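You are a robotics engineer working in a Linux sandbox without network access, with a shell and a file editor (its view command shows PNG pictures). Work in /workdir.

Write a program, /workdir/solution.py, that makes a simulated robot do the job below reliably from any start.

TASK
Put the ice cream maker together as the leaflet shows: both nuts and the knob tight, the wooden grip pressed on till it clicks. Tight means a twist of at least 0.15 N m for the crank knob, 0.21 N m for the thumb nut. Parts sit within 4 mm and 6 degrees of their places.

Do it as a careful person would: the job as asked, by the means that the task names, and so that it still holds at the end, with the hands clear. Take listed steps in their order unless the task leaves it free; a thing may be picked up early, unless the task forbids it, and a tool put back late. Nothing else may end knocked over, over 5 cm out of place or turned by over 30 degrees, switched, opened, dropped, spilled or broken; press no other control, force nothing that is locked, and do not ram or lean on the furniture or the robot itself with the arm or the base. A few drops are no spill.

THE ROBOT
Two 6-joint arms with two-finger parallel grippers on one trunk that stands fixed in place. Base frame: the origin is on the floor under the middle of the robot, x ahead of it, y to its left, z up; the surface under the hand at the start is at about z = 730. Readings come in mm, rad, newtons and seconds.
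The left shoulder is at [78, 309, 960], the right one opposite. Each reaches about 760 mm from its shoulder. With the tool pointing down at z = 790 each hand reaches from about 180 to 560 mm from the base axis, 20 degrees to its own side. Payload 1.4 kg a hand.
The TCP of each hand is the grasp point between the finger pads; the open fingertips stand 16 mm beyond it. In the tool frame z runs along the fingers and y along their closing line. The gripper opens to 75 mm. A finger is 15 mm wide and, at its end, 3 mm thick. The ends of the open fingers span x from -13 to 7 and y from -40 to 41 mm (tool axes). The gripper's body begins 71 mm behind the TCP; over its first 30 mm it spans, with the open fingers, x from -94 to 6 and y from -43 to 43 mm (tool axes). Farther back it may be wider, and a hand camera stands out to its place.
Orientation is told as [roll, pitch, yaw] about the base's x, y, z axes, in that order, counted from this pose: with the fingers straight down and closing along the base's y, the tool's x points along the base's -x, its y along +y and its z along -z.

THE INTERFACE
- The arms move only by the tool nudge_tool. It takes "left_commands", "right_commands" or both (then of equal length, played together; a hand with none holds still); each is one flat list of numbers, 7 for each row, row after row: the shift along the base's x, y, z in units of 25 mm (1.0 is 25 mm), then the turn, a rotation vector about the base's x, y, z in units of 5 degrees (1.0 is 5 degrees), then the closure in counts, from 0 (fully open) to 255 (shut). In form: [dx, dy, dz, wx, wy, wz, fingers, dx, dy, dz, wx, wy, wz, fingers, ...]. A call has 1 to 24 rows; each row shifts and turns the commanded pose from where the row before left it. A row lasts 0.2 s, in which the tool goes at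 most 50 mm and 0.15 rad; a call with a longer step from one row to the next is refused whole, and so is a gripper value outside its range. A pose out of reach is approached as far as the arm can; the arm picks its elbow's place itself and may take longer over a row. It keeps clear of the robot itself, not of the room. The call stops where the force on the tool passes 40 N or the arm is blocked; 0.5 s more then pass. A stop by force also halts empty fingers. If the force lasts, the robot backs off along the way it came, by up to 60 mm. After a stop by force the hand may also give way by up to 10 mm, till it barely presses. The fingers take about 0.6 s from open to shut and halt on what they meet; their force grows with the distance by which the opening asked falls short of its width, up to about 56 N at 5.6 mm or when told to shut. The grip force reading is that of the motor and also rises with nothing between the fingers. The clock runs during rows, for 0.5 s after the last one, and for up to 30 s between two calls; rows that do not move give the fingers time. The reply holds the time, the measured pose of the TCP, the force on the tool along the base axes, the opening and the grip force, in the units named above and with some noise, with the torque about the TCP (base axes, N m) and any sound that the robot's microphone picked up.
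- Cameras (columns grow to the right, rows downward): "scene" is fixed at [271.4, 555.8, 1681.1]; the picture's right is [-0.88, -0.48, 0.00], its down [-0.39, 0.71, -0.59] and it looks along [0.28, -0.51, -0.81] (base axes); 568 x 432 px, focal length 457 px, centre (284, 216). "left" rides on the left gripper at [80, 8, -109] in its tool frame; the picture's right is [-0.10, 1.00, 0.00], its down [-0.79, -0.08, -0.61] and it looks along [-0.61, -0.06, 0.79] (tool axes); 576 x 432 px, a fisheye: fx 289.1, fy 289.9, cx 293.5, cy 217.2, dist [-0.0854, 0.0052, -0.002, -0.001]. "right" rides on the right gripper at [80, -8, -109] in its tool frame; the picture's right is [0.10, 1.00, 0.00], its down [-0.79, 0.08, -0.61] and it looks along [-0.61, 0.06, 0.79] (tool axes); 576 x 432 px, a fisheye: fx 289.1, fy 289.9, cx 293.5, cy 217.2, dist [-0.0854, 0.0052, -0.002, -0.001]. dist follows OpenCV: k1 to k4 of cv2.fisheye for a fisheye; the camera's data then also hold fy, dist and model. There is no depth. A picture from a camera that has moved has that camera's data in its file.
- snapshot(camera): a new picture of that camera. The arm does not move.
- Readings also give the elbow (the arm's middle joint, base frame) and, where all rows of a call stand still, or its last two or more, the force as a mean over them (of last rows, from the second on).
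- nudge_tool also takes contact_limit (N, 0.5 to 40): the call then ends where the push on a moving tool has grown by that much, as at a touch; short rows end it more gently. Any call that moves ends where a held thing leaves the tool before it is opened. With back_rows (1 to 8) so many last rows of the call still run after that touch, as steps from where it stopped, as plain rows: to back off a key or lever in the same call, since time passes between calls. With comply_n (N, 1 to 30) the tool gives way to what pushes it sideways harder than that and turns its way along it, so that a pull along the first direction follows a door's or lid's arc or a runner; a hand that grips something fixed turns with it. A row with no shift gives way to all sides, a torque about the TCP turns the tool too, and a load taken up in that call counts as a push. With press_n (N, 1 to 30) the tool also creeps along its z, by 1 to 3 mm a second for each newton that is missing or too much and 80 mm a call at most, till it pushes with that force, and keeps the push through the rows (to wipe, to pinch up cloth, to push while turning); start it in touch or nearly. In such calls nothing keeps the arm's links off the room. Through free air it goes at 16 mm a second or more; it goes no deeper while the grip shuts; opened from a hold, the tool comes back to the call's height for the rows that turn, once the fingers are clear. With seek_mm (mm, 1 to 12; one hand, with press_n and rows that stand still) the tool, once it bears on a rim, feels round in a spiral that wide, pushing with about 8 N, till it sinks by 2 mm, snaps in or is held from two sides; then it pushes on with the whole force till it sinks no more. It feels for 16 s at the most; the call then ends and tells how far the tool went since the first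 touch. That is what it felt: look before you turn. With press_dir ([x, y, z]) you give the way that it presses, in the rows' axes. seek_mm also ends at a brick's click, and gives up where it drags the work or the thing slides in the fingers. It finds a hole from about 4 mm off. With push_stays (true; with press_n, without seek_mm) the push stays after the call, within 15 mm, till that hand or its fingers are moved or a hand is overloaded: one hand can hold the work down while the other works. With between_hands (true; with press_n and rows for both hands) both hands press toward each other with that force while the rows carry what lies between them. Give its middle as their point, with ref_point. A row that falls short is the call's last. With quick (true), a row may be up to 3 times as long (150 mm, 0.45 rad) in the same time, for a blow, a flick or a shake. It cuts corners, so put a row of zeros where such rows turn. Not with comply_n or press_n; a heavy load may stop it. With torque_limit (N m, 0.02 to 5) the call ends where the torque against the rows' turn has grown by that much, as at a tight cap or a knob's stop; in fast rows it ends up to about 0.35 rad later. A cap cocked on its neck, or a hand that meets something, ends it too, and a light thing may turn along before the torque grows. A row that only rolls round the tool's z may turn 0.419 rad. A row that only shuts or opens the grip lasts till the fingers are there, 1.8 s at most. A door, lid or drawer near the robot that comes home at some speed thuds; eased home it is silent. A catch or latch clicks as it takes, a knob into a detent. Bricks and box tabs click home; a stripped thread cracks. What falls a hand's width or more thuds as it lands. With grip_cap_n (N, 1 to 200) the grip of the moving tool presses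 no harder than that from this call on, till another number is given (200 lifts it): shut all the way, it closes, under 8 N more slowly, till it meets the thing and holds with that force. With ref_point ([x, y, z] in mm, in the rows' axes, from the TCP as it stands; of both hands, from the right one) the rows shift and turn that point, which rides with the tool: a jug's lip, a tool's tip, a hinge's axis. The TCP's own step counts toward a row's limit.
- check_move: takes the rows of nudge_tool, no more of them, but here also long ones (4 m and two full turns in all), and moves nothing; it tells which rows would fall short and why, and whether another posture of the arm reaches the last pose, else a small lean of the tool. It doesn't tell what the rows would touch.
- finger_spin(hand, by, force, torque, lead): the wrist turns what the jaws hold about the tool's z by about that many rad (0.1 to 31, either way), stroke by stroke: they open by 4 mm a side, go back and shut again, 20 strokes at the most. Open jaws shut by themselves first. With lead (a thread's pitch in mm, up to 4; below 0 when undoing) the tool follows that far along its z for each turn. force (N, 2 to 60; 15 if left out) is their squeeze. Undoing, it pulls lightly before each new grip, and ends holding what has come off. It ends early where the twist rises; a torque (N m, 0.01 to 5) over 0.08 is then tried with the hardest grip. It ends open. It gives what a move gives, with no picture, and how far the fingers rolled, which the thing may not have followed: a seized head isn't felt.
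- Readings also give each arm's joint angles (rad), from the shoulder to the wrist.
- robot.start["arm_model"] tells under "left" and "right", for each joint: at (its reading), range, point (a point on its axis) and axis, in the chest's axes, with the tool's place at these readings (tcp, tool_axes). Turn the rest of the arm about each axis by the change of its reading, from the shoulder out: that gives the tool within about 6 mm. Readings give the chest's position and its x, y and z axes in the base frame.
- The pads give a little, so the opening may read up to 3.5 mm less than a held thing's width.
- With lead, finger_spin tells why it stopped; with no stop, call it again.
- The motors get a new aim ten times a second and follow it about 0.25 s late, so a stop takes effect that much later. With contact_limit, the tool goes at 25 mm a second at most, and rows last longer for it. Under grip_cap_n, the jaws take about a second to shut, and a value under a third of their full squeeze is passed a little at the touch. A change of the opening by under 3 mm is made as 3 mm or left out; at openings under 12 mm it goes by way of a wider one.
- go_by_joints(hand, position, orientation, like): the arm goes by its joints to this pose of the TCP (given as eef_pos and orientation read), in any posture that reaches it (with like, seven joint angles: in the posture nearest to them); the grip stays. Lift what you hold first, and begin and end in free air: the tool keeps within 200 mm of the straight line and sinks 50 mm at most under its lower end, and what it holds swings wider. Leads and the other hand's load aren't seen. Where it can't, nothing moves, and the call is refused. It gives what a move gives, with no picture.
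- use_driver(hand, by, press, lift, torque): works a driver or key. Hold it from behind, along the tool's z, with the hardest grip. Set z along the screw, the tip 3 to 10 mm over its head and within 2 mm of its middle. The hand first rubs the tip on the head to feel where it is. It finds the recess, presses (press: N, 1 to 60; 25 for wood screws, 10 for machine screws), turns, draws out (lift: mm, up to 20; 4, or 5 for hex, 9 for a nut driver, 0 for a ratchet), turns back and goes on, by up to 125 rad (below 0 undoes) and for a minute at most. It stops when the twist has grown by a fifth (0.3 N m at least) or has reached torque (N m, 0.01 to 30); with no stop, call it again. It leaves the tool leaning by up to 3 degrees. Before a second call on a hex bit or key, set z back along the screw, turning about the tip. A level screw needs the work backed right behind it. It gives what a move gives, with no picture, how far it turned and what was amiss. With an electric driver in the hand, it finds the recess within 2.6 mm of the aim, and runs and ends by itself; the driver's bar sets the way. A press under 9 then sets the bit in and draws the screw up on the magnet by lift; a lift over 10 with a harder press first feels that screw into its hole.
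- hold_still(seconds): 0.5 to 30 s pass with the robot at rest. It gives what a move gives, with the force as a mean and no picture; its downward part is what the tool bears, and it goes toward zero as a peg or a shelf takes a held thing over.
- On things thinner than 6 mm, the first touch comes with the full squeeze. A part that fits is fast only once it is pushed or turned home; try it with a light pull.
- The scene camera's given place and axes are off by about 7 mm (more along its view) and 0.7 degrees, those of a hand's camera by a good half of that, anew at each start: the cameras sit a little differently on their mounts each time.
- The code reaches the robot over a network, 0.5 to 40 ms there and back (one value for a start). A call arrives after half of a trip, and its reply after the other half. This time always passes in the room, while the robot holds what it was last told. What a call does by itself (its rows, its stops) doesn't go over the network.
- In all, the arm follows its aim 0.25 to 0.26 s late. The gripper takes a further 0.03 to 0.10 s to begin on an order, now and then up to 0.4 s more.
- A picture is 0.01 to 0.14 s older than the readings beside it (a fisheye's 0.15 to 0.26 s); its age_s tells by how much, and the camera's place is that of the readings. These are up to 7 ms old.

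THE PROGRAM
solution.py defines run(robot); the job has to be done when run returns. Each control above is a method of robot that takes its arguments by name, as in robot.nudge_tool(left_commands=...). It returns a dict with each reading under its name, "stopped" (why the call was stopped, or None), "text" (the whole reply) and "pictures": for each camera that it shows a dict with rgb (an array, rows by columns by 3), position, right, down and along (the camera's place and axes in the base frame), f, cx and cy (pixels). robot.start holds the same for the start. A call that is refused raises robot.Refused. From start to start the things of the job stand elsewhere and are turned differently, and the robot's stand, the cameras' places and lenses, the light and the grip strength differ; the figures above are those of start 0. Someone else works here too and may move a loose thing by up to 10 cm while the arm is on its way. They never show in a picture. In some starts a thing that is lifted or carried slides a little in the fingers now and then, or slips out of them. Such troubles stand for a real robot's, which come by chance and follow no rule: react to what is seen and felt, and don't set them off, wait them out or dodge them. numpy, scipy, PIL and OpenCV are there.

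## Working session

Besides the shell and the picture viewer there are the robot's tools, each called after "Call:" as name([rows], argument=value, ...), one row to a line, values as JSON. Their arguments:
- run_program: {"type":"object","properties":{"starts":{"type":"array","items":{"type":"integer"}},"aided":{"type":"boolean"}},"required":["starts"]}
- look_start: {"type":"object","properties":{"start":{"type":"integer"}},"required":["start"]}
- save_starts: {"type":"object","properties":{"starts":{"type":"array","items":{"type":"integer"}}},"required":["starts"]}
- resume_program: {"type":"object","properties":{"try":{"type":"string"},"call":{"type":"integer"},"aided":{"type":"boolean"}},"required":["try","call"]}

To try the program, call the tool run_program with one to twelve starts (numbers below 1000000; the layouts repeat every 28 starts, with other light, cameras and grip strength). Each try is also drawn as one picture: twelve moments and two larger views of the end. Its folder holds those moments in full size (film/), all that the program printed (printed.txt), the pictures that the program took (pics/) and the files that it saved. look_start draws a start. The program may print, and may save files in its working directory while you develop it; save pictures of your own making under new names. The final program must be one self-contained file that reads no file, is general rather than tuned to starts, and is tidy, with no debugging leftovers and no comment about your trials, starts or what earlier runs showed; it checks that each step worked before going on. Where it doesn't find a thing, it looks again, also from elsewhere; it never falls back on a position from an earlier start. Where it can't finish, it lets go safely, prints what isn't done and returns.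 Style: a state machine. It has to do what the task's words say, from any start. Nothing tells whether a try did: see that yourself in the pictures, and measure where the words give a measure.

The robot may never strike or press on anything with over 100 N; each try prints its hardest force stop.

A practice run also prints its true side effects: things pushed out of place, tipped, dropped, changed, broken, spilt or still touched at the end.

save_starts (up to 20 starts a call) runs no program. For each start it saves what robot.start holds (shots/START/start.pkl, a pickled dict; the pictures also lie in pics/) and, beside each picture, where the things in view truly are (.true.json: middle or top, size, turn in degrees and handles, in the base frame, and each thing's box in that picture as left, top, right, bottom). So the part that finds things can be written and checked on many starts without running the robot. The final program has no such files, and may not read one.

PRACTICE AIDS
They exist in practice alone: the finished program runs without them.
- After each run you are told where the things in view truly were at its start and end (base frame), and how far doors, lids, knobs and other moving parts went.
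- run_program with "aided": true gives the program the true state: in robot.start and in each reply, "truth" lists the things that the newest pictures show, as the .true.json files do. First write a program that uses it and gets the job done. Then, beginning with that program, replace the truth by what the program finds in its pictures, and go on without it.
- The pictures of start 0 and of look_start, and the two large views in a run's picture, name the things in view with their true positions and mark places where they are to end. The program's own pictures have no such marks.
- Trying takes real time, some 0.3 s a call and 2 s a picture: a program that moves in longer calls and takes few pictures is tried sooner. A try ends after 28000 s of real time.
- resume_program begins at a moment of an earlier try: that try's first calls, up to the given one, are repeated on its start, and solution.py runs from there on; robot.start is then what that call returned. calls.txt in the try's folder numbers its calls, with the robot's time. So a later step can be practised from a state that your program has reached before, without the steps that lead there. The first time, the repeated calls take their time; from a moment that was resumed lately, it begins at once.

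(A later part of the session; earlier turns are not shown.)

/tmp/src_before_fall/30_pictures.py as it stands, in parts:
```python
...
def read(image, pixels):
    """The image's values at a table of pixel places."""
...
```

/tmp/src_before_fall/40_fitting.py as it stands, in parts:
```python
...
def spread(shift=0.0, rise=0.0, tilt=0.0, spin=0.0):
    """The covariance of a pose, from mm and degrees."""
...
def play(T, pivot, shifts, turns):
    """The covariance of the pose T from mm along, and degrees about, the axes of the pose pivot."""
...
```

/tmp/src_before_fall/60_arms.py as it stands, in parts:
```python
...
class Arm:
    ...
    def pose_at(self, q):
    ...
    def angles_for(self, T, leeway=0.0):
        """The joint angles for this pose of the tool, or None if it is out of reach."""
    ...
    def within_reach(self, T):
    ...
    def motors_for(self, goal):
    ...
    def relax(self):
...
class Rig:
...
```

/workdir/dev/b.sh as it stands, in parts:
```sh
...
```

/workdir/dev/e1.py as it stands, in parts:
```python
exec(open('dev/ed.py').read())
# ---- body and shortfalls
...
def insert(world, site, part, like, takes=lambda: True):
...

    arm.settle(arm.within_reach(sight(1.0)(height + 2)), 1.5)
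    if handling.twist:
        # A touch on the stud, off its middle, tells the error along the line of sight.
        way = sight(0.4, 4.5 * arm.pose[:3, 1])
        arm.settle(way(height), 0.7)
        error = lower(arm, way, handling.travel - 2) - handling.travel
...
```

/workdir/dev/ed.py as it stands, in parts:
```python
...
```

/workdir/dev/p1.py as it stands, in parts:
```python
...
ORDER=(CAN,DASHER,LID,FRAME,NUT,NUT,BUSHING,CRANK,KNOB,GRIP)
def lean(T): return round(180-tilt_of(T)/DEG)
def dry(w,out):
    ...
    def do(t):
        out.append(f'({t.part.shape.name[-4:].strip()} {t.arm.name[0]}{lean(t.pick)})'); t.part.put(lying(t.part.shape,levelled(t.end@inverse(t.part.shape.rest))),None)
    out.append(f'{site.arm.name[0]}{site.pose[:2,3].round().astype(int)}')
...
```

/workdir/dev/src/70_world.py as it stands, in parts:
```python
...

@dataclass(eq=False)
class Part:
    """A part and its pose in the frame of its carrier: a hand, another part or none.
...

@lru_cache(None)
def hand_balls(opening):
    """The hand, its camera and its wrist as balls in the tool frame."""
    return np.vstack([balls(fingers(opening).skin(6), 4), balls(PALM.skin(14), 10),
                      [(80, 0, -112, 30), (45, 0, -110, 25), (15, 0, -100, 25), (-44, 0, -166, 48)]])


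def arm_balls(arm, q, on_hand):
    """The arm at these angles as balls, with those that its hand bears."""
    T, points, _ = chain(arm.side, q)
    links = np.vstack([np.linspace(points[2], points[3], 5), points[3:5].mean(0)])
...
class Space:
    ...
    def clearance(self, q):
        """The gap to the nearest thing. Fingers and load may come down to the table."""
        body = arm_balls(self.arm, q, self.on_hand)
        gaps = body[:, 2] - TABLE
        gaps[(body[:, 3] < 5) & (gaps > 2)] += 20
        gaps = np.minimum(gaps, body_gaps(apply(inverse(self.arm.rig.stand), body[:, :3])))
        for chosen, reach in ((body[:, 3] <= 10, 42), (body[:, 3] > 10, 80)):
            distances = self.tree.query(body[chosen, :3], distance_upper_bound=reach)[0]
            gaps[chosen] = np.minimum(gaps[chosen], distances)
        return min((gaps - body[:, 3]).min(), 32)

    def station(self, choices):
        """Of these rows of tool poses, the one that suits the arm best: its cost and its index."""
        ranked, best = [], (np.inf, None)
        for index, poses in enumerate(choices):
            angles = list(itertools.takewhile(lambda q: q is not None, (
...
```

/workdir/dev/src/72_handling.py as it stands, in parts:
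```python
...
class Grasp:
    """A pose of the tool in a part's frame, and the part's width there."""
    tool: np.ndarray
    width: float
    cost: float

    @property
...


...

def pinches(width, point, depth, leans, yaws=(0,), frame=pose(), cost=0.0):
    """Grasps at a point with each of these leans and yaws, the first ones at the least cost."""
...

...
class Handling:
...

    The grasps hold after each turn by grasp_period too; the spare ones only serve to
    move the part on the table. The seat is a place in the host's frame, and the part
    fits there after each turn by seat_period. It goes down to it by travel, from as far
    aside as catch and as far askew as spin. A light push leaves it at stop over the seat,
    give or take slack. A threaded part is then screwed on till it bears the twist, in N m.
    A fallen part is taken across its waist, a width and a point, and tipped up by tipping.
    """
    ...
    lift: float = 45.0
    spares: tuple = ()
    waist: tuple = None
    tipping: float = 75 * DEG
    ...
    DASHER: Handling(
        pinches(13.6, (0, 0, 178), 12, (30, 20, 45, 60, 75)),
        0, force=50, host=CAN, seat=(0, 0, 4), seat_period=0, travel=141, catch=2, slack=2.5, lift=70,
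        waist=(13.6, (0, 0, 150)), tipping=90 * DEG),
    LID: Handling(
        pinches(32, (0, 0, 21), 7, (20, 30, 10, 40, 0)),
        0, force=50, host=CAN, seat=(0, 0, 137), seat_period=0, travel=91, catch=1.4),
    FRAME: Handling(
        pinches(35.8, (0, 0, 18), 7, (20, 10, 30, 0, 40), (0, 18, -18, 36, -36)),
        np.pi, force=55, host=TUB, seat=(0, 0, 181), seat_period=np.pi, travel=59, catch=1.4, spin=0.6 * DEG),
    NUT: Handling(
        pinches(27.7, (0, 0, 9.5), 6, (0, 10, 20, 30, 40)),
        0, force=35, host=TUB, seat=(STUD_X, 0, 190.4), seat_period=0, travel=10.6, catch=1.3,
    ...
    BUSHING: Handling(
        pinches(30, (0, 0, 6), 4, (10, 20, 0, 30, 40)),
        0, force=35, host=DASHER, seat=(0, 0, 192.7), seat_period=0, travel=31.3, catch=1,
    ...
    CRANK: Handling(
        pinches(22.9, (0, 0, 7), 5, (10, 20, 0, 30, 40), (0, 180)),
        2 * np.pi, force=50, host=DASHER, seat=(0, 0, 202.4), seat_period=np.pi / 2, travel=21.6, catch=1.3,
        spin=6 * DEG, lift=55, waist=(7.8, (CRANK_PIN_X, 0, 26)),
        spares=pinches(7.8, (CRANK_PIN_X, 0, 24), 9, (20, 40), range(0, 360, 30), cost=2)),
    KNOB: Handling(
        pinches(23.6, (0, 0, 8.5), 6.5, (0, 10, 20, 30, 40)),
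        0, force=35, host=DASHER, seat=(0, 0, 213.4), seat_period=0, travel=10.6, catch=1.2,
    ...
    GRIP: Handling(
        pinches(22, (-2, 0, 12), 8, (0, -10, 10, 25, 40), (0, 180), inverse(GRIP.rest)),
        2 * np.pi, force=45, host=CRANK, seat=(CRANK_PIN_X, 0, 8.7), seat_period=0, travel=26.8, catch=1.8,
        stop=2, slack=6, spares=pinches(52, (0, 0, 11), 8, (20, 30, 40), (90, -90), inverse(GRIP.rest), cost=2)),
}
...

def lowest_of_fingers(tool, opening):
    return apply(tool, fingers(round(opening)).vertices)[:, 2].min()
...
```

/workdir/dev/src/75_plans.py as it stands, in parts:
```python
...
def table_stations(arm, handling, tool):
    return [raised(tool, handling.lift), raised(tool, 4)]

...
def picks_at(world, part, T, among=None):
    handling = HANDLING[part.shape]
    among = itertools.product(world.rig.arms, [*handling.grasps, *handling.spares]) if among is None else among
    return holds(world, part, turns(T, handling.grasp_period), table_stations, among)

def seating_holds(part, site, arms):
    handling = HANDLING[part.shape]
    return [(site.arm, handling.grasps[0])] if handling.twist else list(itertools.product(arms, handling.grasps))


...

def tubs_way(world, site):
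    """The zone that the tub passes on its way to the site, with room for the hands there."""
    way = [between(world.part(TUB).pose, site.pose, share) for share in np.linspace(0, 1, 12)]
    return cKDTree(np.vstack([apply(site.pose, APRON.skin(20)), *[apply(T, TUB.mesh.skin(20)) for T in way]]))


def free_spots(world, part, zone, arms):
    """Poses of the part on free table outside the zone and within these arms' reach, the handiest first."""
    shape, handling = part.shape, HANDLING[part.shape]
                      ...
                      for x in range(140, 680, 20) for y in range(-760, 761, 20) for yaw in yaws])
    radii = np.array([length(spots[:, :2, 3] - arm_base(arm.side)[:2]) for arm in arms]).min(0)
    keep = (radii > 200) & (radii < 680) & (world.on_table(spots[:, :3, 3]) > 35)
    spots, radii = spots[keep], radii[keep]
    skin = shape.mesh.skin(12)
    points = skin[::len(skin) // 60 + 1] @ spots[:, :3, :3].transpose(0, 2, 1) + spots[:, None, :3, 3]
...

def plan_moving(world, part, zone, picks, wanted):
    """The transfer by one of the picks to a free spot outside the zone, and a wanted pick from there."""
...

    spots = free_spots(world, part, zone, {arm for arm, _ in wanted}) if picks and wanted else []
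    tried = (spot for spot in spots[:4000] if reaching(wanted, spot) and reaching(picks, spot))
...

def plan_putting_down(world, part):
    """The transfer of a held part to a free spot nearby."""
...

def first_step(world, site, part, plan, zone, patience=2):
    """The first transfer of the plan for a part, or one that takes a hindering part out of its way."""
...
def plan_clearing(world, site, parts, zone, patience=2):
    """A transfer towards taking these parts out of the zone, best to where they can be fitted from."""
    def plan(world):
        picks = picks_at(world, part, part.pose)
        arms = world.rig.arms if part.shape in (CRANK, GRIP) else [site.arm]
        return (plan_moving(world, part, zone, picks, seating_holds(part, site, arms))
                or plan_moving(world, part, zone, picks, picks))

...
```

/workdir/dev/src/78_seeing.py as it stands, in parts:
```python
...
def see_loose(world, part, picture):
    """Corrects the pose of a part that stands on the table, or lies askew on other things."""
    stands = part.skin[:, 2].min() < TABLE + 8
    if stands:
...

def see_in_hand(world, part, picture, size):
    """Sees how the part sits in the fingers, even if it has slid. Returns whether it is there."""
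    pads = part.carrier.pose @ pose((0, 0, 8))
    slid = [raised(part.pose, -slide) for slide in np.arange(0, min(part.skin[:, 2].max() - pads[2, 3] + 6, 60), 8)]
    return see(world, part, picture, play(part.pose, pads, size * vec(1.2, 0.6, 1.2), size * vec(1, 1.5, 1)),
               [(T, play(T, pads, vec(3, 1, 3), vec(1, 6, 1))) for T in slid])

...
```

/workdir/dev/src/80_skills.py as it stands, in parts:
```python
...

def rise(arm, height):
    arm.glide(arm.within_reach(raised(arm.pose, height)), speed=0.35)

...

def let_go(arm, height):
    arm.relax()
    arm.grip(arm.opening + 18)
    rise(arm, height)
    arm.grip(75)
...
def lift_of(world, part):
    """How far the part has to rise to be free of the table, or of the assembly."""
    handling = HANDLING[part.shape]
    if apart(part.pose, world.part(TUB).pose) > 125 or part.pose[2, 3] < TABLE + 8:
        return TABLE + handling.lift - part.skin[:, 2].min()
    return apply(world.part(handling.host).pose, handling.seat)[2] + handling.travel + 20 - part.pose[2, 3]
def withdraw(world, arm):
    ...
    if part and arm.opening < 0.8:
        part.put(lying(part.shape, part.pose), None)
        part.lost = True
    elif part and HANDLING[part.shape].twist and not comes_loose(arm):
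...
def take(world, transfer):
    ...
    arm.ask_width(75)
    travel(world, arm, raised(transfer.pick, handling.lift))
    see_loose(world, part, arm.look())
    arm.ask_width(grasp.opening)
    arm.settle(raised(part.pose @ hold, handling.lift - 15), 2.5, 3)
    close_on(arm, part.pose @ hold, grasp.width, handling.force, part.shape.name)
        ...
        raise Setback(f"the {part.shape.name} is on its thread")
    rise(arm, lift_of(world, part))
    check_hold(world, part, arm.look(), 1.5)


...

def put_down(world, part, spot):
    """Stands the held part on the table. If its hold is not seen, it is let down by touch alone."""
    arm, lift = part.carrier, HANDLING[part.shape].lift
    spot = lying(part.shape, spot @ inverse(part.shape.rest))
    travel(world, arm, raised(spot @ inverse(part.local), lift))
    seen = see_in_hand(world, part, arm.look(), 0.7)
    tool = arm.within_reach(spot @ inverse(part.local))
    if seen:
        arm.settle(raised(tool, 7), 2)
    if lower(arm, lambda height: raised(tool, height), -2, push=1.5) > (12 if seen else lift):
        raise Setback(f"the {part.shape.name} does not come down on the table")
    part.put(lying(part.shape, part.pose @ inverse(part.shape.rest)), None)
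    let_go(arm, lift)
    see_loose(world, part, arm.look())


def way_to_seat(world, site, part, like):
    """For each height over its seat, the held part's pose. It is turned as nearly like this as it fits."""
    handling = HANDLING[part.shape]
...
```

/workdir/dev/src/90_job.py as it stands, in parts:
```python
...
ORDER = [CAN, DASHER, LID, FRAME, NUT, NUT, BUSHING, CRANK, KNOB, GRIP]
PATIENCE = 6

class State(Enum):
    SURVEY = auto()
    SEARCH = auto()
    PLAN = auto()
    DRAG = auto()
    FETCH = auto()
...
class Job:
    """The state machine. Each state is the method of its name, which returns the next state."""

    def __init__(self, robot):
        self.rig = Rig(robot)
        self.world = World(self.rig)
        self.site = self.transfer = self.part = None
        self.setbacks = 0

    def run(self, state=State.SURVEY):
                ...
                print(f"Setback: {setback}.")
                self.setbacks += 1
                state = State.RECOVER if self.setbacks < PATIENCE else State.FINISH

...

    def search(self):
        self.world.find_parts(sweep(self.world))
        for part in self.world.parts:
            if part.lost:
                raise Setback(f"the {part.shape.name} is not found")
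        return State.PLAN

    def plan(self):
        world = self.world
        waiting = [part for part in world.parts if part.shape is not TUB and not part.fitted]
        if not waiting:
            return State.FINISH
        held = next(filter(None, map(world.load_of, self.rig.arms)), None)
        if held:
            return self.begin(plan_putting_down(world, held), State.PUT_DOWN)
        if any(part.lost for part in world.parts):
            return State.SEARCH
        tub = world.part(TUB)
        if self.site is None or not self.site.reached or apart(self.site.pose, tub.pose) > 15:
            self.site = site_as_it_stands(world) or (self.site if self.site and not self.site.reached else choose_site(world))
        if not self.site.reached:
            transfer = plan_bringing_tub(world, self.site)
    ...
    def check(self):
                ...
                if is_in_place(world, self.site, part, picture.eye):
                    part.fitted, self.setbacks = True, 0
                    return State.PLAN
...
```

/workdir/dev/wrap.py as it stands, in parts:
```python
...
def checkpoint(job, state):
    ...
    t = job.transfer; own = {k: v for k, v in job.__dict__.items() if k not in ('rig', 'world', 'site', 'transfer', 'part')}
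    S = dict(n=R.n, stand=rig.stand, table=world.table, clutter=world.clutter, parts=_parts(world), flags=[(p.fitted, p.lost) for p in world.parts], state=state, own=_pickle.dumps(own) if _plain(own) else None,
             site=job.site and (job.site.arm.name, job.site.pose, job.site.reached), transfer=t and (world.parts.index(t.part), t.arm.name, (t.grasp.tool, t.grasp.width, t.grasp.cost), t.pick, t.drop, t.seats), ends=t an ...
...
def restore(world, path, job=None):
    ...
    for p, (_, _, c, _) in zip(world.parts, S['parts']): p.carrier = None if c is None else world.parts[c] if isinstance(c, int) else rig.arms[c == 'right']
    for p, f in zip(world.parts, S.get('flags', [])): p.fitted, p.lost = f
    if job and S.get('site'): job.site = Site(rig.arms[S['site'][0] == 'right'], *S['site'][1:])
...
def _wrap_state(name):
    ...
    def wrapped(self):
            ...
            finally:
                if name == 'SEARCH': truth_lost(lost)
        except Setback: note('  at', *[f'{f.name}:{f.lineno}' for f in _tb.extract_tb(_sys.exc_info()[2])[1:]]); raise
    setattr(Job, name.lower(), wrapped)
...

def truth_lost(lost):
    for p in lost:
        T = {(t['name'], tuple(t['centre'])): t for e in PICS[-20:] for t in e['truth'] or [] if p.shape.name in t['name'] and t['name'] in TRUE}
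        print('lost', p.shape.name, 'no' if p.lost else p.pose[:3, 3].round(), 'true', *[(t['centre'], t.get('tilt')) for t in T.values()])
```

```bash
cd /workdir && python3 - <<'E'
exec(open('dev/ed.py').read())
# ---- grasps: spare flag, backward leans
sub('72','''    """A pose of the tool in a part's frame, and the part's width there."""
    tool: np.ndarray
    width: float
    cost: float
''','''    """A pose of the tool in a part's frame, and the part's width there. A spare one is for the table only."""
    tool: np.ndarray
    width: float
    cost: float = 0.0
    spare: bool = False
''')
cut('72','def pinches(','@dataclass(eq=False)\nclass Handling','''def pinches(width, point, depth, leans, yaws=(0,), frame=pose(), spare=False):
    """Grasps at a point with each of these leans and yaws, the first ones at the least cost."""
    return [Grasp(frame @ pinch(point, depth - abs(lean) / 20, yaw, lean), width,
                  2 * spare + rank / 5 + abs(wrap(yaw, 180)) / 100, spare or lean < -15)
            for rank, lean in enumerate(leans) for yaw in yaws]


def above(tool, height):
    """The tool's pose this much higher: straight up, or back along the fingers if they lean backward."""
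    return tool @ pose(height / tool[2, 2] * UP) if 0.25 < tool[2, 0] < 0.75 else raised(tool, height)


''')
sub('72','''    The grasps hold after each turn by grasp_period too; the spare ones only serve to
    move the part on the table. The seat is a place in the host's frame, and the part
    fits there after each turn by seat_period. It goes down to it by travel, from as far
    aside as catch and as far askew as spin. A light push leaves it at stop over the seat,
    give or take slack. A threaded part is then screwed on till it bears the twist, in N m.
''','''    The grasps hold after each turn by grasp_period too. The seat is a place in the host's
    frame, and the part fits there after each turn by seat_period. It goes down to it by
    travel, from as far aside as catch and as far askew as spin. A light push leaves it at
    stop over the seat, give or take slack. A threaded part is then screwed on till it
    bears the twist, in N m.
''')
sub('72','    spares: tuple = ()\n','')
sub('72','(30, 20, 45, 60, 75))','(30, 20, 45, 60, 75, -30))')
sub('72','7, (20, 30, 10, 40, 0)),','7, (20, 30, 10, 40, 0, -20, -33)),')
sub('72','(20, 10, 30, 0, 40), (0, 18','(20, 10, 30, 0, 40, -30), (0, 18')
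sub('72','6, (0, 10, 20, 30, 40)),','6, (0, 10, 20, 30, 40, -20, -33)),')
sub('72','4, (10, 20, 0, 30, 40)),','4, (10, 20, 0, 30, 40, -20, -33)),')
sub('72','''5, (10, 20, 0, 30, 40), (0, 180)),''','''5, (10, 20, 0, 30, 40, -30), (0, 180))
        + pinches(7.8, (CRANK_PIN_X, 0, 24), 9, (20, 40, -30), range(0, 360, 30), spare=True),''')
sub('72',''', waist=(7.8, (CRANK_PIN_X, 0, 26)),
        spares=pinches(7.8, (CRANK_PIN_X, 0, 24), 9, (20, 40), range(0, 360, 30), cost=2)),''',''', waist=(7.8, (CRANK_PIN_X, 0, 26))),''')
sub('72','6.5, (0, 10, 20, 30, 40)),','6.5, (0, 10, 20, 30, 40, -20, -33)),')
sub('72','''(0, -10, 10, 25, 40), (0, 180), inverse(GRIP.rest)),''','''(0, -10, 10, 25, 40, -30), (0, 180), inverse(GRIP.rest))
        + pinches(52, (0, 0, 11), 8, (20, 30, 40, -30), (90, -90), inverse(GRIP.rest), spare=True),''')
sub('72',''', spares=pinches(52, (0, 0, 11), 8, (20, 30, 40), (90, -90), inverse(GRIP.rest), cost=2)),''','''),''')
sub('72','(0, 0, 150))','(0, 0, 160))')
cut('72','def lowest_of_fingers',None,'''@lru_cache(None)
def grasps_across(shape, stance, leans):
    """Grasps on a fallen part, as deep as the table lets them be. Each lean is a yaw from its top, and a lean."""
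    if HANDLING[shape].waist is None:
        return HANDLING[shape].grasps
    width, point = HANDLING[shape].waist
    tools = [pinch(apply(stance.rest, point), 12 if shape is DASHER else 5, *lean) for lean in leans]
    rises = [max(0, 2 - apply(tool, fingers(round(width)).vertices)[:, 2].min()) for tool in tools]
    return [Grasp(inverse(stance.rest) @ raised(tool, rise), width) for tool, rise in zip(tools, rises)]
''')
# ---- plans
sub('75','return [raised(tool, handling.lift), raised(tool, 4)]','return [above(tool, handling.lift), above(tool, 4)]')
sub('75','''    among = itertools.product(world.rig.arms, [*handling.grasps, *handling.spares]) if among is None else among
''','''    among = itertools.product(world.rig.arms, handling.grasps) if among is None else among
''')
sub('75','''    return [(site.arm, handling.grasps[0])] if handling.twist else list(itertools.product(arms, handling.grasps))
''','''    if handling.twist:
        return [(site.arm, handling.grasps[0])]
    return [(arm, grasp) for arm in arms for grasp in handling.grasps if not grasp.spare]
''')
cut('75','def free_spots(','    radii = np.array','''def free_spots(world, part, shape, zone, arms):
    """Poses of the part, resting as this shape, on free table outside the zone and near these arms. Handiest first."""
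    period = HANDLING[part.shape].grasp_period if abs(shape.rest[2, 2]) > 0.99 else 2 * np.pi
    yaws = np.arange(0, period - 0.01, 30 * DEG) if period else [yaw_of(part.pose)]
    spots = np.array([lying(shape, upright((x, y, 0), yaw))
                      for x in range(140, 680, 20) for y in range(-760, 761, 20) for yaw in yaws])
''')
sub('75','''(world.on_table(spots[:, :3, 3]) > 35)
''','''(world.on_table(spots[:, :3, 3]) > 35)
    keep &= body_gaps(spots[:, :3, 3] + 90 * UP) > 50
''')
sub('75','def plan_moving(world, part, zone, picks, wanted):','def plan_moving(world, part, zone, picks, wanted, stance=None):')
sub('75','spots = free_spots(world, part, zone, {arm for arm, _ in wanted}) if picks and wanted else []','''arms = {arm for arm, _ in wanted}
    spots = free_spots(world, part, stance or part.stance, zone, arms) if picks and wanted else []''')
cut('75','def plan_putting_down(','def first_step','''def plan_righting(world, part, zone):
    """The transfer that tips a fallen part towards upright, if need be after one to a better place."""
    tipping, plain = (list(itertools.product(world.rig.arms, grasps_across(part.shape, part.stance, leans)))
                      for leans in (TIPPING_LEANS, PLAIN_LEANS))
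    tipped = part.shape.turned(rot_y(-HANDLING[part.shape].tipping) @ part.stance.rest[:3, :3])
    tips = picks_at(world, part, part.pose, tipping)
    return (plan_moving(world, part, zone, tips, tips, tipped)
            or plan_moving(world, part, zone, picks_at(world, part, part.pose, plain + tipping), tipping))


def plan_putting_down(world, part):
    """The transfer of a held part to a free spot nearby, or just over one if the fingers stand out below it."""
    hold = part.carrier, Grasp(inverse(part.local), part.carrier.opening)
    for stance, height in itertools.product(part.shape.stances, (0, 7)):
        for spot in free_spots(world, part, stance, cKDTree(world.part(TUB).skin), hold[:1])[:300]:
            for _, drop in picks_at(world, part, raised(spot, height), [hold]).values():
                return Transfer(part, *hold, part.carrier.pose, drop)
    return None


''')
sub('75','''    def plan(world):
        picks = picks_at(world, part, part.pose)
        arms =''','''    def plan(world):
        if part.has_fallen:
            return plan_righting(world, part, zone)
        picks = picks_at(world, part, part.pose)
        arms =''')
sub('75','''    def plan(world):
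        picks, drops =''','''    def plan(world):
        if part.has_fallen:
            return plan_righting(world, part, zone)
        picks, drops =''')
# ---- seeing
cut('78','    stands = part.skin','        part.lost = True','''    stands, T = part.skin[:, 2].min() < TABLE + 8, settled(part.shape, part.pose)
    if stands:
        part.put(moved(T, part.middle - apply(T, part.shape.middle)), None)
    if not see(world, part, picture, spread(3, 2, 0.3 if stands else 3, 3 if part.stance.period else 0)):
''')
sub('78','def see_in_hand(','''def see_stance(world, part, pictures):
    """Tells from close pictures which way up the part lies, and where."""
    scenery, best = world.scenery(part), (0, None)
    reach = 50 + 1.5 * length(part.shape.middle)
    overview = Overview(pictures, scenery, part.middle[:2] - reach, part.middle[:2] + reach, 1.0)
    for stance in part.shape.stances:
        _, T = next(overview.candidates(stance, 1))
        step = 2 * np.pi if not stance.period else 30 * DEG if length(stance.middle) < 20 else np.pi / 2
        for guess in turns(T, step):
            doubt = spread(2.5, 2, 0.3, 10 if step < 1 else 3 if stance.period else 0)
            fits = [fit(stance.mesh, guess @ stance.rest, doubt, [picture], scenery) for picture in pictures]
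            merits = [(result.support - 0.3) * result.count for result in fits]
            best = max(best, (sum(merits), fits[np.argmax(merits)].pose), key=lambda choice: choice[0])
    if best[1] is None:
        part.false_finds.append(part.middle)
        part.lost = True
        raise Setback(f"the {part.shape.name} is not seen from close by")
    part.put(best[1], None)
    part.unsure, part.false_finds = False, []


def see_in_hand(''')
sub('78','''    return see(world, part, picture, play(part.pose, pads, size * vec(1.2, 0.6, 1.2), size * vec(1, 1.5, 1)),
               [(T, play(T, pads, vec(3, 1, 3), vec(1, 6, 1))) for T in slid])''','''    swung = [pads @ pose(rotation=rot_y(angle * DEG)) @ inverse(pads) @ part.pose
             for angle in (-60, -45, -30, -15, 15, 30, 45, 60)]
    return see(world, part, picture, play(part.pose, pads, size * vec(1.2, 0.6, 1.2), size * vec(1, 1.5, 1)),
               [(T, play(T, pads, vec(3, 1, 3), vec(1, 6, 1))) for T in slid + swung])''')
sub('78','even if it has slid.','even if it has slid or swung.')
# ---- skills
sub('80','''def rise(arm, height):
    arm.glide(arm.within_reach(raised(arm.pose, height)), speed=0.35)''','''def rise(arm, height, way=raised):
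    arm.glide(arm.within_reach(way(arm.pose, height)), speed=0.35)''')
sub('80','''def let_go(arm, height):
    arm.relax()
    arm.grip(arm.opening + 18)
    rise(arm, height)''','''def let_go(arm, height, way=raised):
    arm.relax()
    arm.grip(arm.opening + 18)
    rise(arm, height, way)''')
sub('80','''    handling = HANDLING[part.shape]
    if apart(part.pose, world.part(TUB).pose) > 125 or part.pose[2, 3] < TABLE + 8:
        return TABLE + handling.lift - part.skin[:, 2].min()''','''    handling, foot = HANDLING[part.shape], part.skin[:, 2].min()
    if apart(part.pose, world.part(TUB).pose) > 125 or foot < TABLE + 8:
        return TABLE + handling.lift - foot''')
sub('80','''        part.put(lying(part.shape, part.pose), None)
        part.lost = True''','''        part.put(settled(part.shape, part.pose), None)
        part.lost = True''')
sub('80','travel(world, arm, raised(transfer.pick, handling.lift))','travel(world, arm, above(transfer.pick, handling.lift))')
sub('80','arm.settle(raised(part.pose @ hold, handling.lift - 15), 2.5, 3)','arm.settle(above(part.pose @ hold, handling.lift - 15), 2.5, 3)')
sub('80','''    rise(arm, lift_of(world, part))
    check_hold(world, part, arm.look(), 1.5)
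''','''    for _ in range(3):
        rise(arm, lift_of(world, part), raised if part.pose[2, 3] > TABLE + 150 else above)
        check_hold(world, part, arm.look(), 1.5)
        if lift_of(world, part) < 25:
            return
''')
cut('80','def put_down(','def way_to_seat','''def put_down(world, part, spot):
    """Sets the held part on the table. If its hold is not seen, it is let down by touch alone."""
    arm, lift = part.carrier, HANDLING[part.shape].lift
    travel(world, arm, above(spot @ inverse(part.local), lift))
    seen = see_in_hand(world, part, arm.look(), 0.7)
    tool = arm.within_reach(spot @ inverse(part.local))
    if seen:
        arm.settle(above(tool, 7), 2)
    if lower(arm, lambda height: above(tool, height), -2, push=1.5) > (12 if seen else lift):
        raise Setback(f"the {part.shape.name} does not come down on the table")
    part.put(settled(part.shape, part.pose), None)
    part.unsure = abs(tilt_of(spot) - tilt_of(part.shape.rest)) > 5 * DEG
    let_go(arm, lift, above)
    if not part.unsure:
        see_loose(world, part, arm.look())


''')
# ---- job
sub('90','PATIENCE = 6','PATIENCE, STEP_EFFORT = 10, 0.25')
sub('90','''    SEARCH = auto()
''','''    SEARCH = auto()
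    INSPECT = auto()
''')
sub('90','''    """The state machine. Each state is the method of its name, which returns the next state."""
''','''    """The state machine. Each state is the method of its name, which returns the next state.

    The effort counts the setbacks and the steps since a part was last fitted.
    """
''')
sub('90','        self.setbacks = 0\n','        self.effort = 0\n')
sub('90','''                self.setbacks += 1
                state = State.RECOVER if self.setbacks < PATIENCE else State.FINISH''','''                self.effort += 1
                state = State.RECOVER if self.effort < PATIENCE else State.FINISH''')
cut('90','    def search(self):','    def plan(self):','''    def search(self):
        pictures = sweep(self.world)
        self.world.miss_parts(pictures)
        self.world.find_parts(pictures, after_fall=True)
        for part in self.world.parts:
            if part.lost:
                part.false_finds.clear()
                raise Setback(f"the {part.shape.name} is not found")
        return State.PLAN

    def inspect(self):
        see_stance(self.world, self.part, list(views(self.world, self.part.middle)))
        return State.PLAN

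''')
sub('90','''        if not waiting:
            return State.FINISH
''','''        self.effort += STEP_EFFORT
        if not waiting or self.effort > PATIENCE:
            return State.FINISH
''')
sub('90','''            return State.SEARCH
''','''            return State.SEARCH
        for self.part in waiting:
            if self.part.unsure:
                return State.INSPECT
''')
sub('90','part.fitted, self.setbacks = True, 0','part.fitted, self.effort = True, 0')
# ---- dev
sub('wrap.py',"flags=[(p.fitted, p.lost) for p in world.parts]","flags=[(p.fitted, p.lost, p.unsure) for p in world.parts]")
sub('wrap.py',"p.fitted, p.lost = f","p.fitted, p.lost, p.unsure = (*f, False)[:3]")
sub('wrap.py',"                if name == 'SEARCH': truth_lost(lost)","                if name == 'SEARCH': truth_lost(lost)\n                if name == 'INSPECT': truth_lost([self.part], 4)")
sub('wrap.py',"def truth_lost(lost):","def truth_lost(lost, n=20):")
sub('wrap.py',"for e in PICS[-20:]","for e in PICS[-n:]")
sub('wrap.py',"p.pose[:3, 3].round(), 'true'","(p.middle.round(), round(tilt_of(p.pose) / DEG)), 'true'")
sub('p1.py',"lying(t.part.shape,levelled(t.end@inverse(t.part.shape.rest)))","settled(t.part.shape,t.end)")
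sub('p1.py',"def lean(T): return round(180-tilt_of(T)/DEG)","def lean(T): return round((180-tilt_of(T)/DEG)*(-1 if T[2,0]>0.1 else 1))")
E
bash dev/b.sh; python3 dev/p1.py 4 14 19 0 5 9 16 | cut -c1-200
```

```text
2599 solution.py
4 8s l[325 159] (can l20) (sher l30) (lid l20) (tub l4) l20 l30 l40 r30 (nut r0) l0 (nut r0) l0 r30 r40 (knob r-33) l0 r-62
14 8s r[ 360 -140] (nut r0) (nut r0) (hing r30) (rank l40) (grip r0) (tub r4) r60 l75 l40 r20 r0 r0 r20 l30 FAIL knob
19 7s l[399 276] (can l20) (lid l20) (tub l4) l20 l30 l40 (rame r30) l20 (nut l-20) l0 l0 (hing r10) l10 l10 l0 r87
0 4s l[389 277] (can l20) (lid l20) (tub l60) l20 l75 l40 (rame r40) l20 l0 (nut r30) l0 l10 l30 (knob r0) l0 r87
5 6s l[393 229] (can l20) (sher l30) (tub l4) l20 l30 l40 (rame r10) l20 (nut r0) l0 (nut r0) l0 l10 l20 l0 r-77
9 7s l[324 244] (can r20) (rame r20) (hing l10) (rank l10) (tub l16) l20 l30 l40 l20 (nut r0) l0 (nut r0) l0 l10 l10 l0 r77
16 8s l[351 145] (can l20) (sher l30) (lid l20) (hing r10) (tub l30) l20 l30 l40 r30 (nut l30) l0 l0 l10 (rank r0) r40 (knob l10) l0 r87
```

```bash
cd /workdir && cat > dev/p2.py <<'E'
exec(open('/workdir/dev/lib.py').read())
w=world_at(srun(14),65); p=w.part(KNOB); h=HANDLING[KNOB]; print([t['centre'] for t in truths(14) if 'knob' in t['name']],p.middle,apply(inverse(w.rig.stand),p.middle))
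for arm in w.rig.arms:
    g=h.grasps[-1]; sp=Space(arm,w.part(TUB).skin+(0,0,2000),g.opening)
    for T in turns(p.pose,0):
        Q=[arm.angles_for(t,2*DEG) for t in table_stations(arm,h,T@g.tool)]
        if Q[1] is None: continue
        b=arm_balls(arm,Q[1],sp.on_hand); gg=body_gaps(apply(inverse(w.rig.stand),b[:,:3]))-b[:,3]
        if gg.min()>-15: print(arm.name,round(yaw_of(T)/DEG),[None if q is None else round(sp.clearance(q)) for q in Q],(Q[1]/DEG).round(),b[gg.argmin()].round(),apply(inverse(arm.pose_at(Q[1])),b[gg.argmin(),:3]).round())
E
python3 dev/p2.py
```

```text
[[179.0, -75.0, 739.0]] [162.   -76.41 739.7 ] [162.18 -76.44 743.34]
left 0 [21, 5] [58. 65. 71. 64. 62. 52.] [164. -76. 889.  30.] [  80.   -0. -112.]
left 15 [14, 5] [56. 57. 88. 49. 59. 66.] [164. -75. 889.  30.] [  80.   -0. -112.]
left 30 [7, -3] [ 54.  49. 103.  32.  57.  83.] [166. -13. 805.  10.] [  7.  53. -60.]
left 45 [-2, -10] [ 54.  43. 118.  14.  57. 101.] [151. -12. 809.  10.] [  7.  53. -64.]
left -15 [None, 5] [60. 74. 53. 79. 67. 40.] [164. -77. 889.  30.] [  80.   -0. -112.]
right 0 [21, 5] [ 43.  47. 111.  48.  68.  38.] [164. -76. 889.  30.] [  80.   -0. -112.]
right 15 [14, 5] [ 48.  50. 104.  55.  72.  28.] [164. -75. 889.  30.] [  80.   -0. -112.]
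right 30 [7, -3] [53. 53. 97. 61. 77. 19.] [166. -13. 805.  10.] [  7.  53. -60.]
right 45 [-2, -10] [58. 55. 93. 64. 82. 11.] [151. -12. 809.  10.] [  7.  53. -64.]
right 60 [-10, -10] [63. 56. 91. 66. 88.  3.] [149.  25. 798.  10.] [-35.  62. -78.]
right 75 [-10, -10] [68. 56. 91. 66. 93. -5.] [158.  23. 816.  10.] [ -37.   30. -101.]
right -45 [-3, -10] [ 32.  33. 142.  14.  58.  76.] [ 159. -161.  795.   10.] [-18. -62. -64.]
right -30 [6, -2] [ 35.  38. 131.  27.  60.  61.] [ 167. -151.  801.   10.] [ -1. -62. -60.]
right -15 [14, 5] [ 39.  42. 121.  38.  63.  49.] [164. -77. 889.  30.] [  80.   -0. -112.]
```

```bash
cd /workdir && python3 - <<'E'
exec(open('dev/ed.py').read())
cut('75','def tubs_way(','def free_spots','''def tubs_way(world, site):
    """The zone that the tub passes on its way to the site, with room for the hands there and behind it."""
    way = [between(world.part(TUB).pose, site.pose, share) for share in np.linspace(0, 1, 12)]
    aprons = [apply(T, APRON.skin(20)) for T in (site.pose, pose((100, site.pose[1, 3], TABLE)))]
    return cKDTree(np.vstack([*aprons, *[apply(T, TUB.mesh.skin(20)) for T in way]]))


''')
sub('70','''        """The gap to the nearest thing. Fingers and load may come down to the table."""
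        body = arm_balls(self.arm, q, self.on_hand)
        gaps = body[:, 2] - TABLE
        gaps[(body[:, 3] < 5) & (gaps > 2)] += 20
        gaps = np.minimum(gaps, body_gaps(apply(inverse(self.arm.rig.stand), body[:, :3])))
''','''        """The gap to the nearest thing. Fingers and load may come down to the table.

        The robot keeps clear of its own body by what its motors read, so that gap counts too.
        """
        arm = self.arm
        body = arm_balls(arm, q, self.on_hand)
        gaps = body[:, 2] - TABLE
        gaps[(body[:, 3] < 5) & (gaps > 2)] += 20
        to_body = body_gaps(apply(inverse(arm.rig.stand), body[:, :3]))
        if (to_body - body[:, 3]).min() < 60:
            as_read = arm_balls(arm, arm.motors_for(q), self.on_hand)[:, :3]
            to_body = np.minimum(to_body + 5, body_gaps(apply(inverse(arm.rig.stand), as_read)))
        gaps = np.minimum(gaps, to_body)
''')
E
python3 dev/p1.py $(seq 0 27) | cut -c1-200
```

```text
0 5s l[389 277] (can l20) (lid l20) (tub l60) l20 l75 l40 (rame r40) l20 l0 (nut r30) l0 l10 l30 (knob r0) l0 r87
1 3s l[387 229] l20 l60 l40 l40 (nut l30) l0 l0 l40 l20 (knob r0) l0 r87
2 6s l[393 229] (can l20) (lid l30) (tub l4) l20 l30 l40 (rame r20) l40 (nut r0) l0 l0 l20 (rank r30) l0 l0 r87
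3 7s l[367 257] (can l20) (lid l20) (rank r10) (tub l30) l20 l45 l40 (rame r40) l20 (nut r30) l0 l0 l10 l10 l0 (grip r20) r87
4 7s l[325 159] (can l20) (sher l30) (lid l20) (tub l4) l20 l30 l40 r30 (nut r0) l0 (nut r0) l0 r30 r40 (knob r-33) l0 r-62
5 6s l[393 229] (can l20) (sher l30) (tub l4) l20 l30 l40 (rame r10) l40 (nut r0) l0 (nut r0) l0 l10 l20 l0 r-77
6 6s l[343 150] (can l20) (knob l0) (tub l4) l20 l30 l40 l20 (nut r0) l0 l0 r30 r40 l0 r-77
7 5s l[361 166] (can l20) (hing l10) (tub l16) l20 l30 l40 r40 l0 (nut r0) l0 l10 r40 (knob r0) l0 r87
8 7s l[351 145] (can l20) (lid l20) (tub l4) l20 l30 l40 r30 (nut r0) l0 (nut r0) l0 l10 (rank r10) r40 l0 r-77
9 8s l[324 244] (can r20) (rame r20) (hing l10) (rank l10) (tub l16) l20 l30 l40 l20 (nut r0) l0 (nut r0) l0 l10 l10 l0 r77
10 6s l[383 231] (can l20) (tub l4) l20 l30 l40 l40 (nut r10) l0 (nut r30) l0 l10 l0 (knob r0) l0 r87
11 7s l[361 191] (can l20) (tub l30) l20 l30 l40 (rame r20) r40 (nut r20) l0 l0 r40 r40 (knob r0) l0 l-77
12 6s l[379 184] (can l20) (lid l20) (rank l10) (tub l45) l20 l30 l40 r40 l0 (nut r0) l0 r40 l10 (knob r0) l0 r87
13 6s l[360 140] (can l20) (nut l0) (tub l15) l20 l30 l40 r30 l0 (nut r40) l0 l20 r40 (knob r20) l0 r77
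14 11s r[ 360 -140] (nut r0) (nut r0) (hing r30) (rank l40) (knob r-33) (grip r0) (tub r4) r60 l75 l40 r20 r0 r0 r20 l30 (knob r30) r0 r77
15 6s l[397 253] (can l20) (knob l0) (tub l4) l20 l30 l40 l40 (nut r0) l0 l0 l30 l10 l0 (grip r30) r87
16 7s l[351 145] (can l20) (sher l30) (lid l20) (hing l10) (tub l30) l20 l30 l40 r30 (nut l30) l0 l0 l10 (rank r0) r40 l0 r87
17 6s l[324 244] (can l20) (sher l30) (lid l20) (nut l0) (tub l45) l20 l30 l40 l20 (nut r0) l0 l0 l40 (rank r40) l0 l0 r97
18 7s l[343 150] (nut l0) (rank l10) (tub l16) l20 l45 l40 r30 l0 (nut r0) l0 l10 l10 (knob r20) l0 r87
19 6s l[377 209] (lid l20) (nut l-20) (nut l0) (tub l4) l20 l30 l40 (rame r30) l20 l0 l0 (hing r10) l10 l10 l0 r87
20 5s l[325 159] (can l20) (lid l20) (tub l4) l20 l30 l40 r30 (nut r0) l0 (nut l30) l0 r30 r40 l0 r87
21 7s l[360 140] (can l20) (hing l40) (tub l4) l20 l30 l40 r30 (nut r0) l0 (nut r0) l0 l10 r30 (knob r0) l0 r-47
22 8s l[377 209] (sher l30) (tub l45) l20 l30 l40 (rame r40) l20 (nut r0) l0 (nut r0) l0 l30 l10 l0 l-62
23 5s l[377 255] (can r20) (sher l30) (tub l15) l20 l30 l40 (rame r20) l20 (nut r0) l0 l0 l30 l10 l0 r87
24 7s l[360 140] (can l20) (lid l20) (tub l4) l20 l30 l40 r30 (nut r0) l0 (nut r0) l0 l20 (rank r30) r40 l0 r-62
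25 4s l[334 178] (can l20) (lid l20) (tub l15) l20 l30 l40 r40 l0 l0 r40 r40 l0 r87
26 6s l[360 140] (can l20) (tub l30) l20 l30 l40 r30 (nut r20) l0 l0 r30 r30 (knob r0) l0 r87
27 6s l[387 206] (can l21) (tub l30) l20 l60 l40 (rame r40) l20 (nut r20) l0 l0 l30 (rank l40) l10 (knob r10) l0 r-62
```

```bash
cd /workdir && echo "DEV['until'] = lambda job, name: name == 'FETCH' and job.transfer.seats; DEV['from'] = '037'" > dev/x_until.py && bash dev/b.sh dev/x_until.py && ls runs/037_start1/state_4*
```

```text
2609 solution.py
runs/037_start1/state_404.pkl
runs/037_start1/state_407.pkl
runs/037_start1/state_421.pkl
runs/037_start1/state_422.pkl
runs/037_start1/state_428.pkl
runs/037_start1/state_490.pkl
runs/037_start1/state_491.pkl
```

Call:
resume_program(try="037_start1", call=428, aided=true)

```text
start 1: the program ran to its end; ended at 820 s after 105 calls; force stops 0; side effects: none; picture: runs/041_start1/film.png
truly, at the start (base frame, mm): wooden tub middle [386.0, 239.0, 830.0], turned -88.0 degrees; cream can middle [428.0, 446.0, 802.0], turned 165.0 degrees; dasher middle [706.0, 438.0, 842.0], turned -7.0 degrees; can lid middle [394.0, 655.0, 744.0], turned -6.0 degrees; top frame middle [541.0, -122.0, 744.0], turned 87.0 degrees; white bushing middle [368.0, -225.0, 734.0], turned -146.0 degrees; crank middle [403.0, -30.0, 748.0], turned 123.0 degrees; thumb nut middle [631.0, 299.0, 737.0], turned 93.0 degrees; thumb nut middle [330.0, -37.0, 737.0], turned -127.0 degrees; crank knob middle [331.0, -170.0, 739.0], turned -72.0 degrees; wooden grip middle [474.0, -43.0, 742.0], turned -89.0 degrees
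truly, at the end (base frame, mm): wooden tub middle [386.0, 240.0, 830.0], turned -88.0 degrees; cream can middle [385.0, 239.0, 814.0], turned 133.0 degrees; dasher middle [386.0, 240.0, 858.0], turned 18.0 degrees; can lid middle [385.0, 240.0, 893.0], turned -94.0 degrees; top frame middle [387.0, 239.0, 925.0], turned 92.0 degrees; white bushing middle [368.0, -225.0, 734.0], turned -146.0 degrees; crank middle [403.0, -30.0, 748.0], turned 123.0 degrees; thumb nut middle [419.0, 440.0, 737.0], turned -104.0 degrees; thumb nut middle [382.0, 348.0, 928.0], turned 30.0 degrees; crank knob middle [331.0, -170.0, 739.0], turned -72.0 degrees; wooden grip middle [474.0, -43.0, 742.0], turned -89.0 degrees
truly, parts that move: radio volume knob turns from 0 (shut) to 270 (open) degrees: 0 at the start, 0 to 0 on the way, 0 at the end; radio tuning knob turns from 0 (shut) to 270 (open) degrees: 0 at the start, 0 to 0 on the way, 0 at the end
calls 533 wall 167 cpu 15 fitted 5 lost thumb nut (array([562., 341., 734.]), 0) true lost thumb nut (array([565., 340., 738.]), 180) true lost thumb nut (array([424., 431., 740.]), 0) true ([432.0, 449.0, 783.0], 106) ([382.0, 348.0, 928.0], 0) ([4
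```

```bash
cd /workdir && python3 dev/m.py 041_start1 -r | cut -c1-170; grep "PRINT lost" runs/041_start1/notes.txt
```

```text
0 RESUME 0.00 /workdir/runs/037_start1/state_428.pkl
428 SEARCH
489 PRINT lost nut (array([562., 341., 734.]), 0) true
490 PLAN
490 INSPECT
499 PRINT lost nut (array([565., 340., 738.]), 180) true
500 PLAN
500 FETCH nut left lean 35 [564. 346.] -> [431. 437.]
503 see nut 0.54/142 0.54/143 [-2.9 1.5 1.] [0 0 0]
510 see nut 0.63/136 [-0.1 -0.9 1.1] [0.4 -0.4 -0.1]
511 PUT_DOWN
515 see nut 0.63/135 [0.1 0 -0.1] [0 0 -0.1]
520 lower from 7.7 to 1.3 (-2.0) in 3 [3. 0.7] [0.1 -0.8 -0.1]
524 PLAN
524 INSPECT
532 PRINT lost nut (array([424., 431., 740]), 0) true ([432.0, 449.0, 783.0], 106) ([382.0, 348.0, 928.0], 0) ([419.0, 440.0, 737.0], 0)
533 PLAN
533 FETCH nut left lean 0 [424. 431.] -> [390 122.]
[489 750s] PRINT lost thumb nut (array([562., 341., 734.]), 0) true
[499 768s] PRINT lost thumb nut (array([565., 340., 738.]), 180) true
[532 818s] PRINT lost thumb nut (array([424., 431., 740.]), 0) true ([432.0, 449.0, 783.0], 106) ([382.0, 348.0, 928.0], 0) ([419.0, 440.0, 737.0], 0)
```

```bash
cd /workdir && cat > dev/x_topple.py <<'E'

def _lean_in_part(g): return round(180 - tilt_of(g.tool) / DEG)
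def topple(job, part, pred):
    world = job.world; arms = world.rig.arms
    picks = picks_at(world, part, part.pose, [(a, g) for a in arms for g in HANDLING[part.shape].grasps if pred(g)])
    for height, stance in itertools.product((2, 15, 30), part.shape.stances[1:2 + (part.shape is CRANK)]):
        for spot in free_spots(world, part, stance, cKDTree(world.part(TUB).skin), arms)[:120] if picks else []:
            t = cheapest(part, picks, picks_at(world, part, raised(spot, height), picks))
            if t:
                note('TOPPLE', part.shape.name, t.arm.name, height); park(world, world.rig.other(t.arm)); take(world, t)
                travel(world, t.arm, above(t.end @ inverse(part.local), 45)); t.arm.settle(t.arm.within_reach(t.end @ inverse(part.local)), 3)
                part.put(settled(part.shape, part.pose), None); let_go(t.arm, 45, above); return True
    note('TOPPLE none', part.shape.name)
_plan = Job.plan
def _x_plan(self):
    world = self.world; self.effort = min(self.effort, 5) if DEV.setdefault('count', 0) < 70 else 99; DEV['count'] += 1
    if not getattr(self, 'toppled', 0):
        self.toppled = 1; done = []
        for shape, pred in ((KNOB, lambda g: _lean_in_part(g) == 40), (NUT, lambda g: _lean_in_part(g) == 40), (BUSHING, lambda g: _lean_in_part(g) == 40),
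                            (CRANK, lambda g: g.width < 10 and _lean_in_part(g) == 40 and abs(g.tool[0, 1]) > 0.99), (DASHER, lambda g: _lean_in_part(g) >= 60), (CAN, lambda g: _lean_in_part(g) >= 45)):
            part = world.part(shape)
            try:
                if topple(self, part, pred): done.append(part)
            except Setback as e:
                note('TOPPLE failed', e); [withdraw(world, a) for a in self.rig.arms]; done.append(part)
                if world.load_of(self.rig.arms[0]) or world.load_of(self.rig.arms[1]): break
        for part in done: part.lost = part.carrier is None
        return State.PLAN
    if any(p.lost or p.unsure or p.carrier for p in world.parts): return _plan(self)
    self.site = self.site or site_as_it_stands(world) or choose_site(world)
    for part in world.parts:
        if part.has_fallen:
            t = plan_fitting(world, self.site, part); note('fallen', part.shape.name, round(tilt_of(part.pose) / DEG), bool(t))
            if t: return self.begin(t, State.FETCH)
    return State.END
Job.plan = _x_plan; _wrap_state('PLAN'); DEV['from'] = '037'
E
bash dev/b.sh dev/x_topple.py; ls runs/037_start1/state_??.pkl
```

```text
2644 solution.py
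runs/037_start1/state_63.pkl
runs/037_start1/state_64.pkl
runs/037_start1/state_74.pkl
```

Call:
resume_program(try="037_start1", call=63, aided=true)

```text
start 1: the program ran to its end; ended at 6105 s after 4590 calls; force stops 0; side effects: none; picture: runs/042_start1/film.png
truly, at the start (base frame, mm): wooden tub middle [386.0, 239.0, 830.0], turned -88.0 degrees; cream can middle [428.0, 446.0, 802.0], turned 165.0 degrees; dasher middle [706.0, 438.0, 842.0], turned -7.0 degrees; can lid middle [394.0, 655.0, 744.0], turned -6.0 degrees; top frame middle [541.0, -122.0, 744.0], turned 87.0 degrees; white bushing middle [368.0, -225.0, 734.0], turned -146.0 degrees; crank middle [403.0, -30.0, 748.0], turned 123.0 degrees; thumb nut middle [631.0, 299.0, 737.0], turned 93.0 degrees; thumb nut middle [330.0, -37.0, 737.0], turned -127.0 degrees; crank knob middle [331.0, -170.0, 739.0], turned -72.0 degrees; wooden grip middle [474.0, -43.0, 742.0], turned -89.0 degrees
truly, at the end (base frame, mm): wooden tub middle [386.0, 239.0, 831.0], turned -88.0 degrees; cream can middle [439.0, 485.0, 780.0], turned -175.0 degrees; dasher middle [620.0, 318.0, 764.0], turned 33.0 degrees; can lid middle [394.0, 655.0, 744.0], turned -6.0 degrees; top frame middle [541.0, -122.0, 744.0], turned 87.0 degrees; white bushing middle [371.0, -225.0, 745.0], turned 31.0 degrees; crank middle [403.0, -30.0, 748.0], turned 123.0 degrees; thumb nut middle [332.0, 526.0, 744.0], turned -119.0 degrees; thumb nut middle [330.0, -37.0, 737.0], turned -127.0 degrees; crank knob middle [350.0, -129.0, 742.0], turned 31.0 degrees; wooden grip middle [474.0, -43.0, 742.0], turned -89.0 degrees
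truly, parts that move: radio volume knob turns from 0 (shut) to 270 (open) degrees: 0 at the start, 0 to 0 on the way, 0 at the end; radio tuning knob turns from 0 (shut) to 270 (open) degrees: 0 at the start, 0 to 0 on the way, 0 at the end
calls 4653 wall 5355 cpu 778 fitted 0 lost bushing no true ([371.0, -225.0, 745.0], 90) Setback: the bushing is not found. lost bushing no true ([371.0, -225.0, 745.0], 90) Setback: the bushing is not found. Not done: can, dasher, lid, top frame, thumb nut, thumb nut, bushing, crank, knob, wooden grip
```

```bash
cd /workdir && python3 dev/m.py 042_start1 0 330 | cut -c1-170; grep -c . runs/042_start1/notes.txt; du -sh runs/042_start1; df -h /workdir | tail -1
```

```text
0 RESUME 0.00 /workdir/runs/037_start1/state_63.pkl
63 PLAN
63 TOPPLE knob right 30
66 see knob 0.87/81 [0.4 -0.6 2.] [0 0 0]
73 see knob 0.85/59 [-0.1 -0.4 -0.9] [0 0.1 0]
80 TOPPLE nut left 30
85 see nut 0.70/111 [-1.1 0.5 2.6] [0 0 0]
94 see nut 0.66/104 [0.1 0.2 -0.2] [0.1 0.2 0]
103 TOPPLE bushing right 30
107 see bushing 0.76/122 [0.1 -0.8 1.6] [0.1 0 0]
114 see bushing 0.76/104 [-0.3 -0.8 -0.4] [0 0.1 0]
121 TOPPLE none crank
121 TOPPLE dasher left 2
125 see dasher 0.55/58 [-1.8 0.4 2.2] [0 0 0.3]
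131 see dasher 0.49/189 0.52/196 [-1.6 1.3 -0.2] [0.4 0.2 0.9]
134 see dasher 0.46/190 0.55/189 [-2.8 -0.1 0.2] [0 1.5 -0.1]
137 see dasher 0.51/197 0.52/194 [4.8 -0.8 -1.1] [-0.5 -1.6 -1.]
144 TOPPLE can left 2
147 see can 0.66/341 [0 0.6 3.4] [0 -0.2 0]
153 see can 0.85/219 [-6.1 6.1 1.6] [1.3 -1.9 3.8]
163 PLAN
163 PLAN
163 SEARCH
224 PRINT lost can (array([446., 474., 780]), 90) true ([439.0, 485.0, 780.0], 90) ([394.0, 655.0, 744.0], 0)
224 PRINT lost dasher (array([624., 302., 763.]), 90) true ([620.0, 318.0, 764.0], 90)
224 PRINT lost nut (array([339., 518., 743.]), 90) true ([332.0, 526.0, 744.0], 90) ([330.0, -37.0, 737.0], 0)
224 PRINT lost bushing no true ([371.0, -225.0, 745.0], 90)
224 PRINT lost knob (array([342., -140., 742.]), 90) true ([350.0, -129.0, 742.0], 90)
224 at search:2353
224 PRINT Setback: the bushing is not found.
225 RECOVER
227 PLAN
227 PLAN
227 SEARCH
289 PRINT lost bushing no true ([371.0, -225.0, 745.0], 90)
289 at search:2353
289 PRINT Setback: the bushing is not found.
290 RECOVER
292 PLAN
292 PLAN
292 SEARCH
516
506M	runs/042_start1
/dev/vda        252G  4.0G   78G   5% /
```

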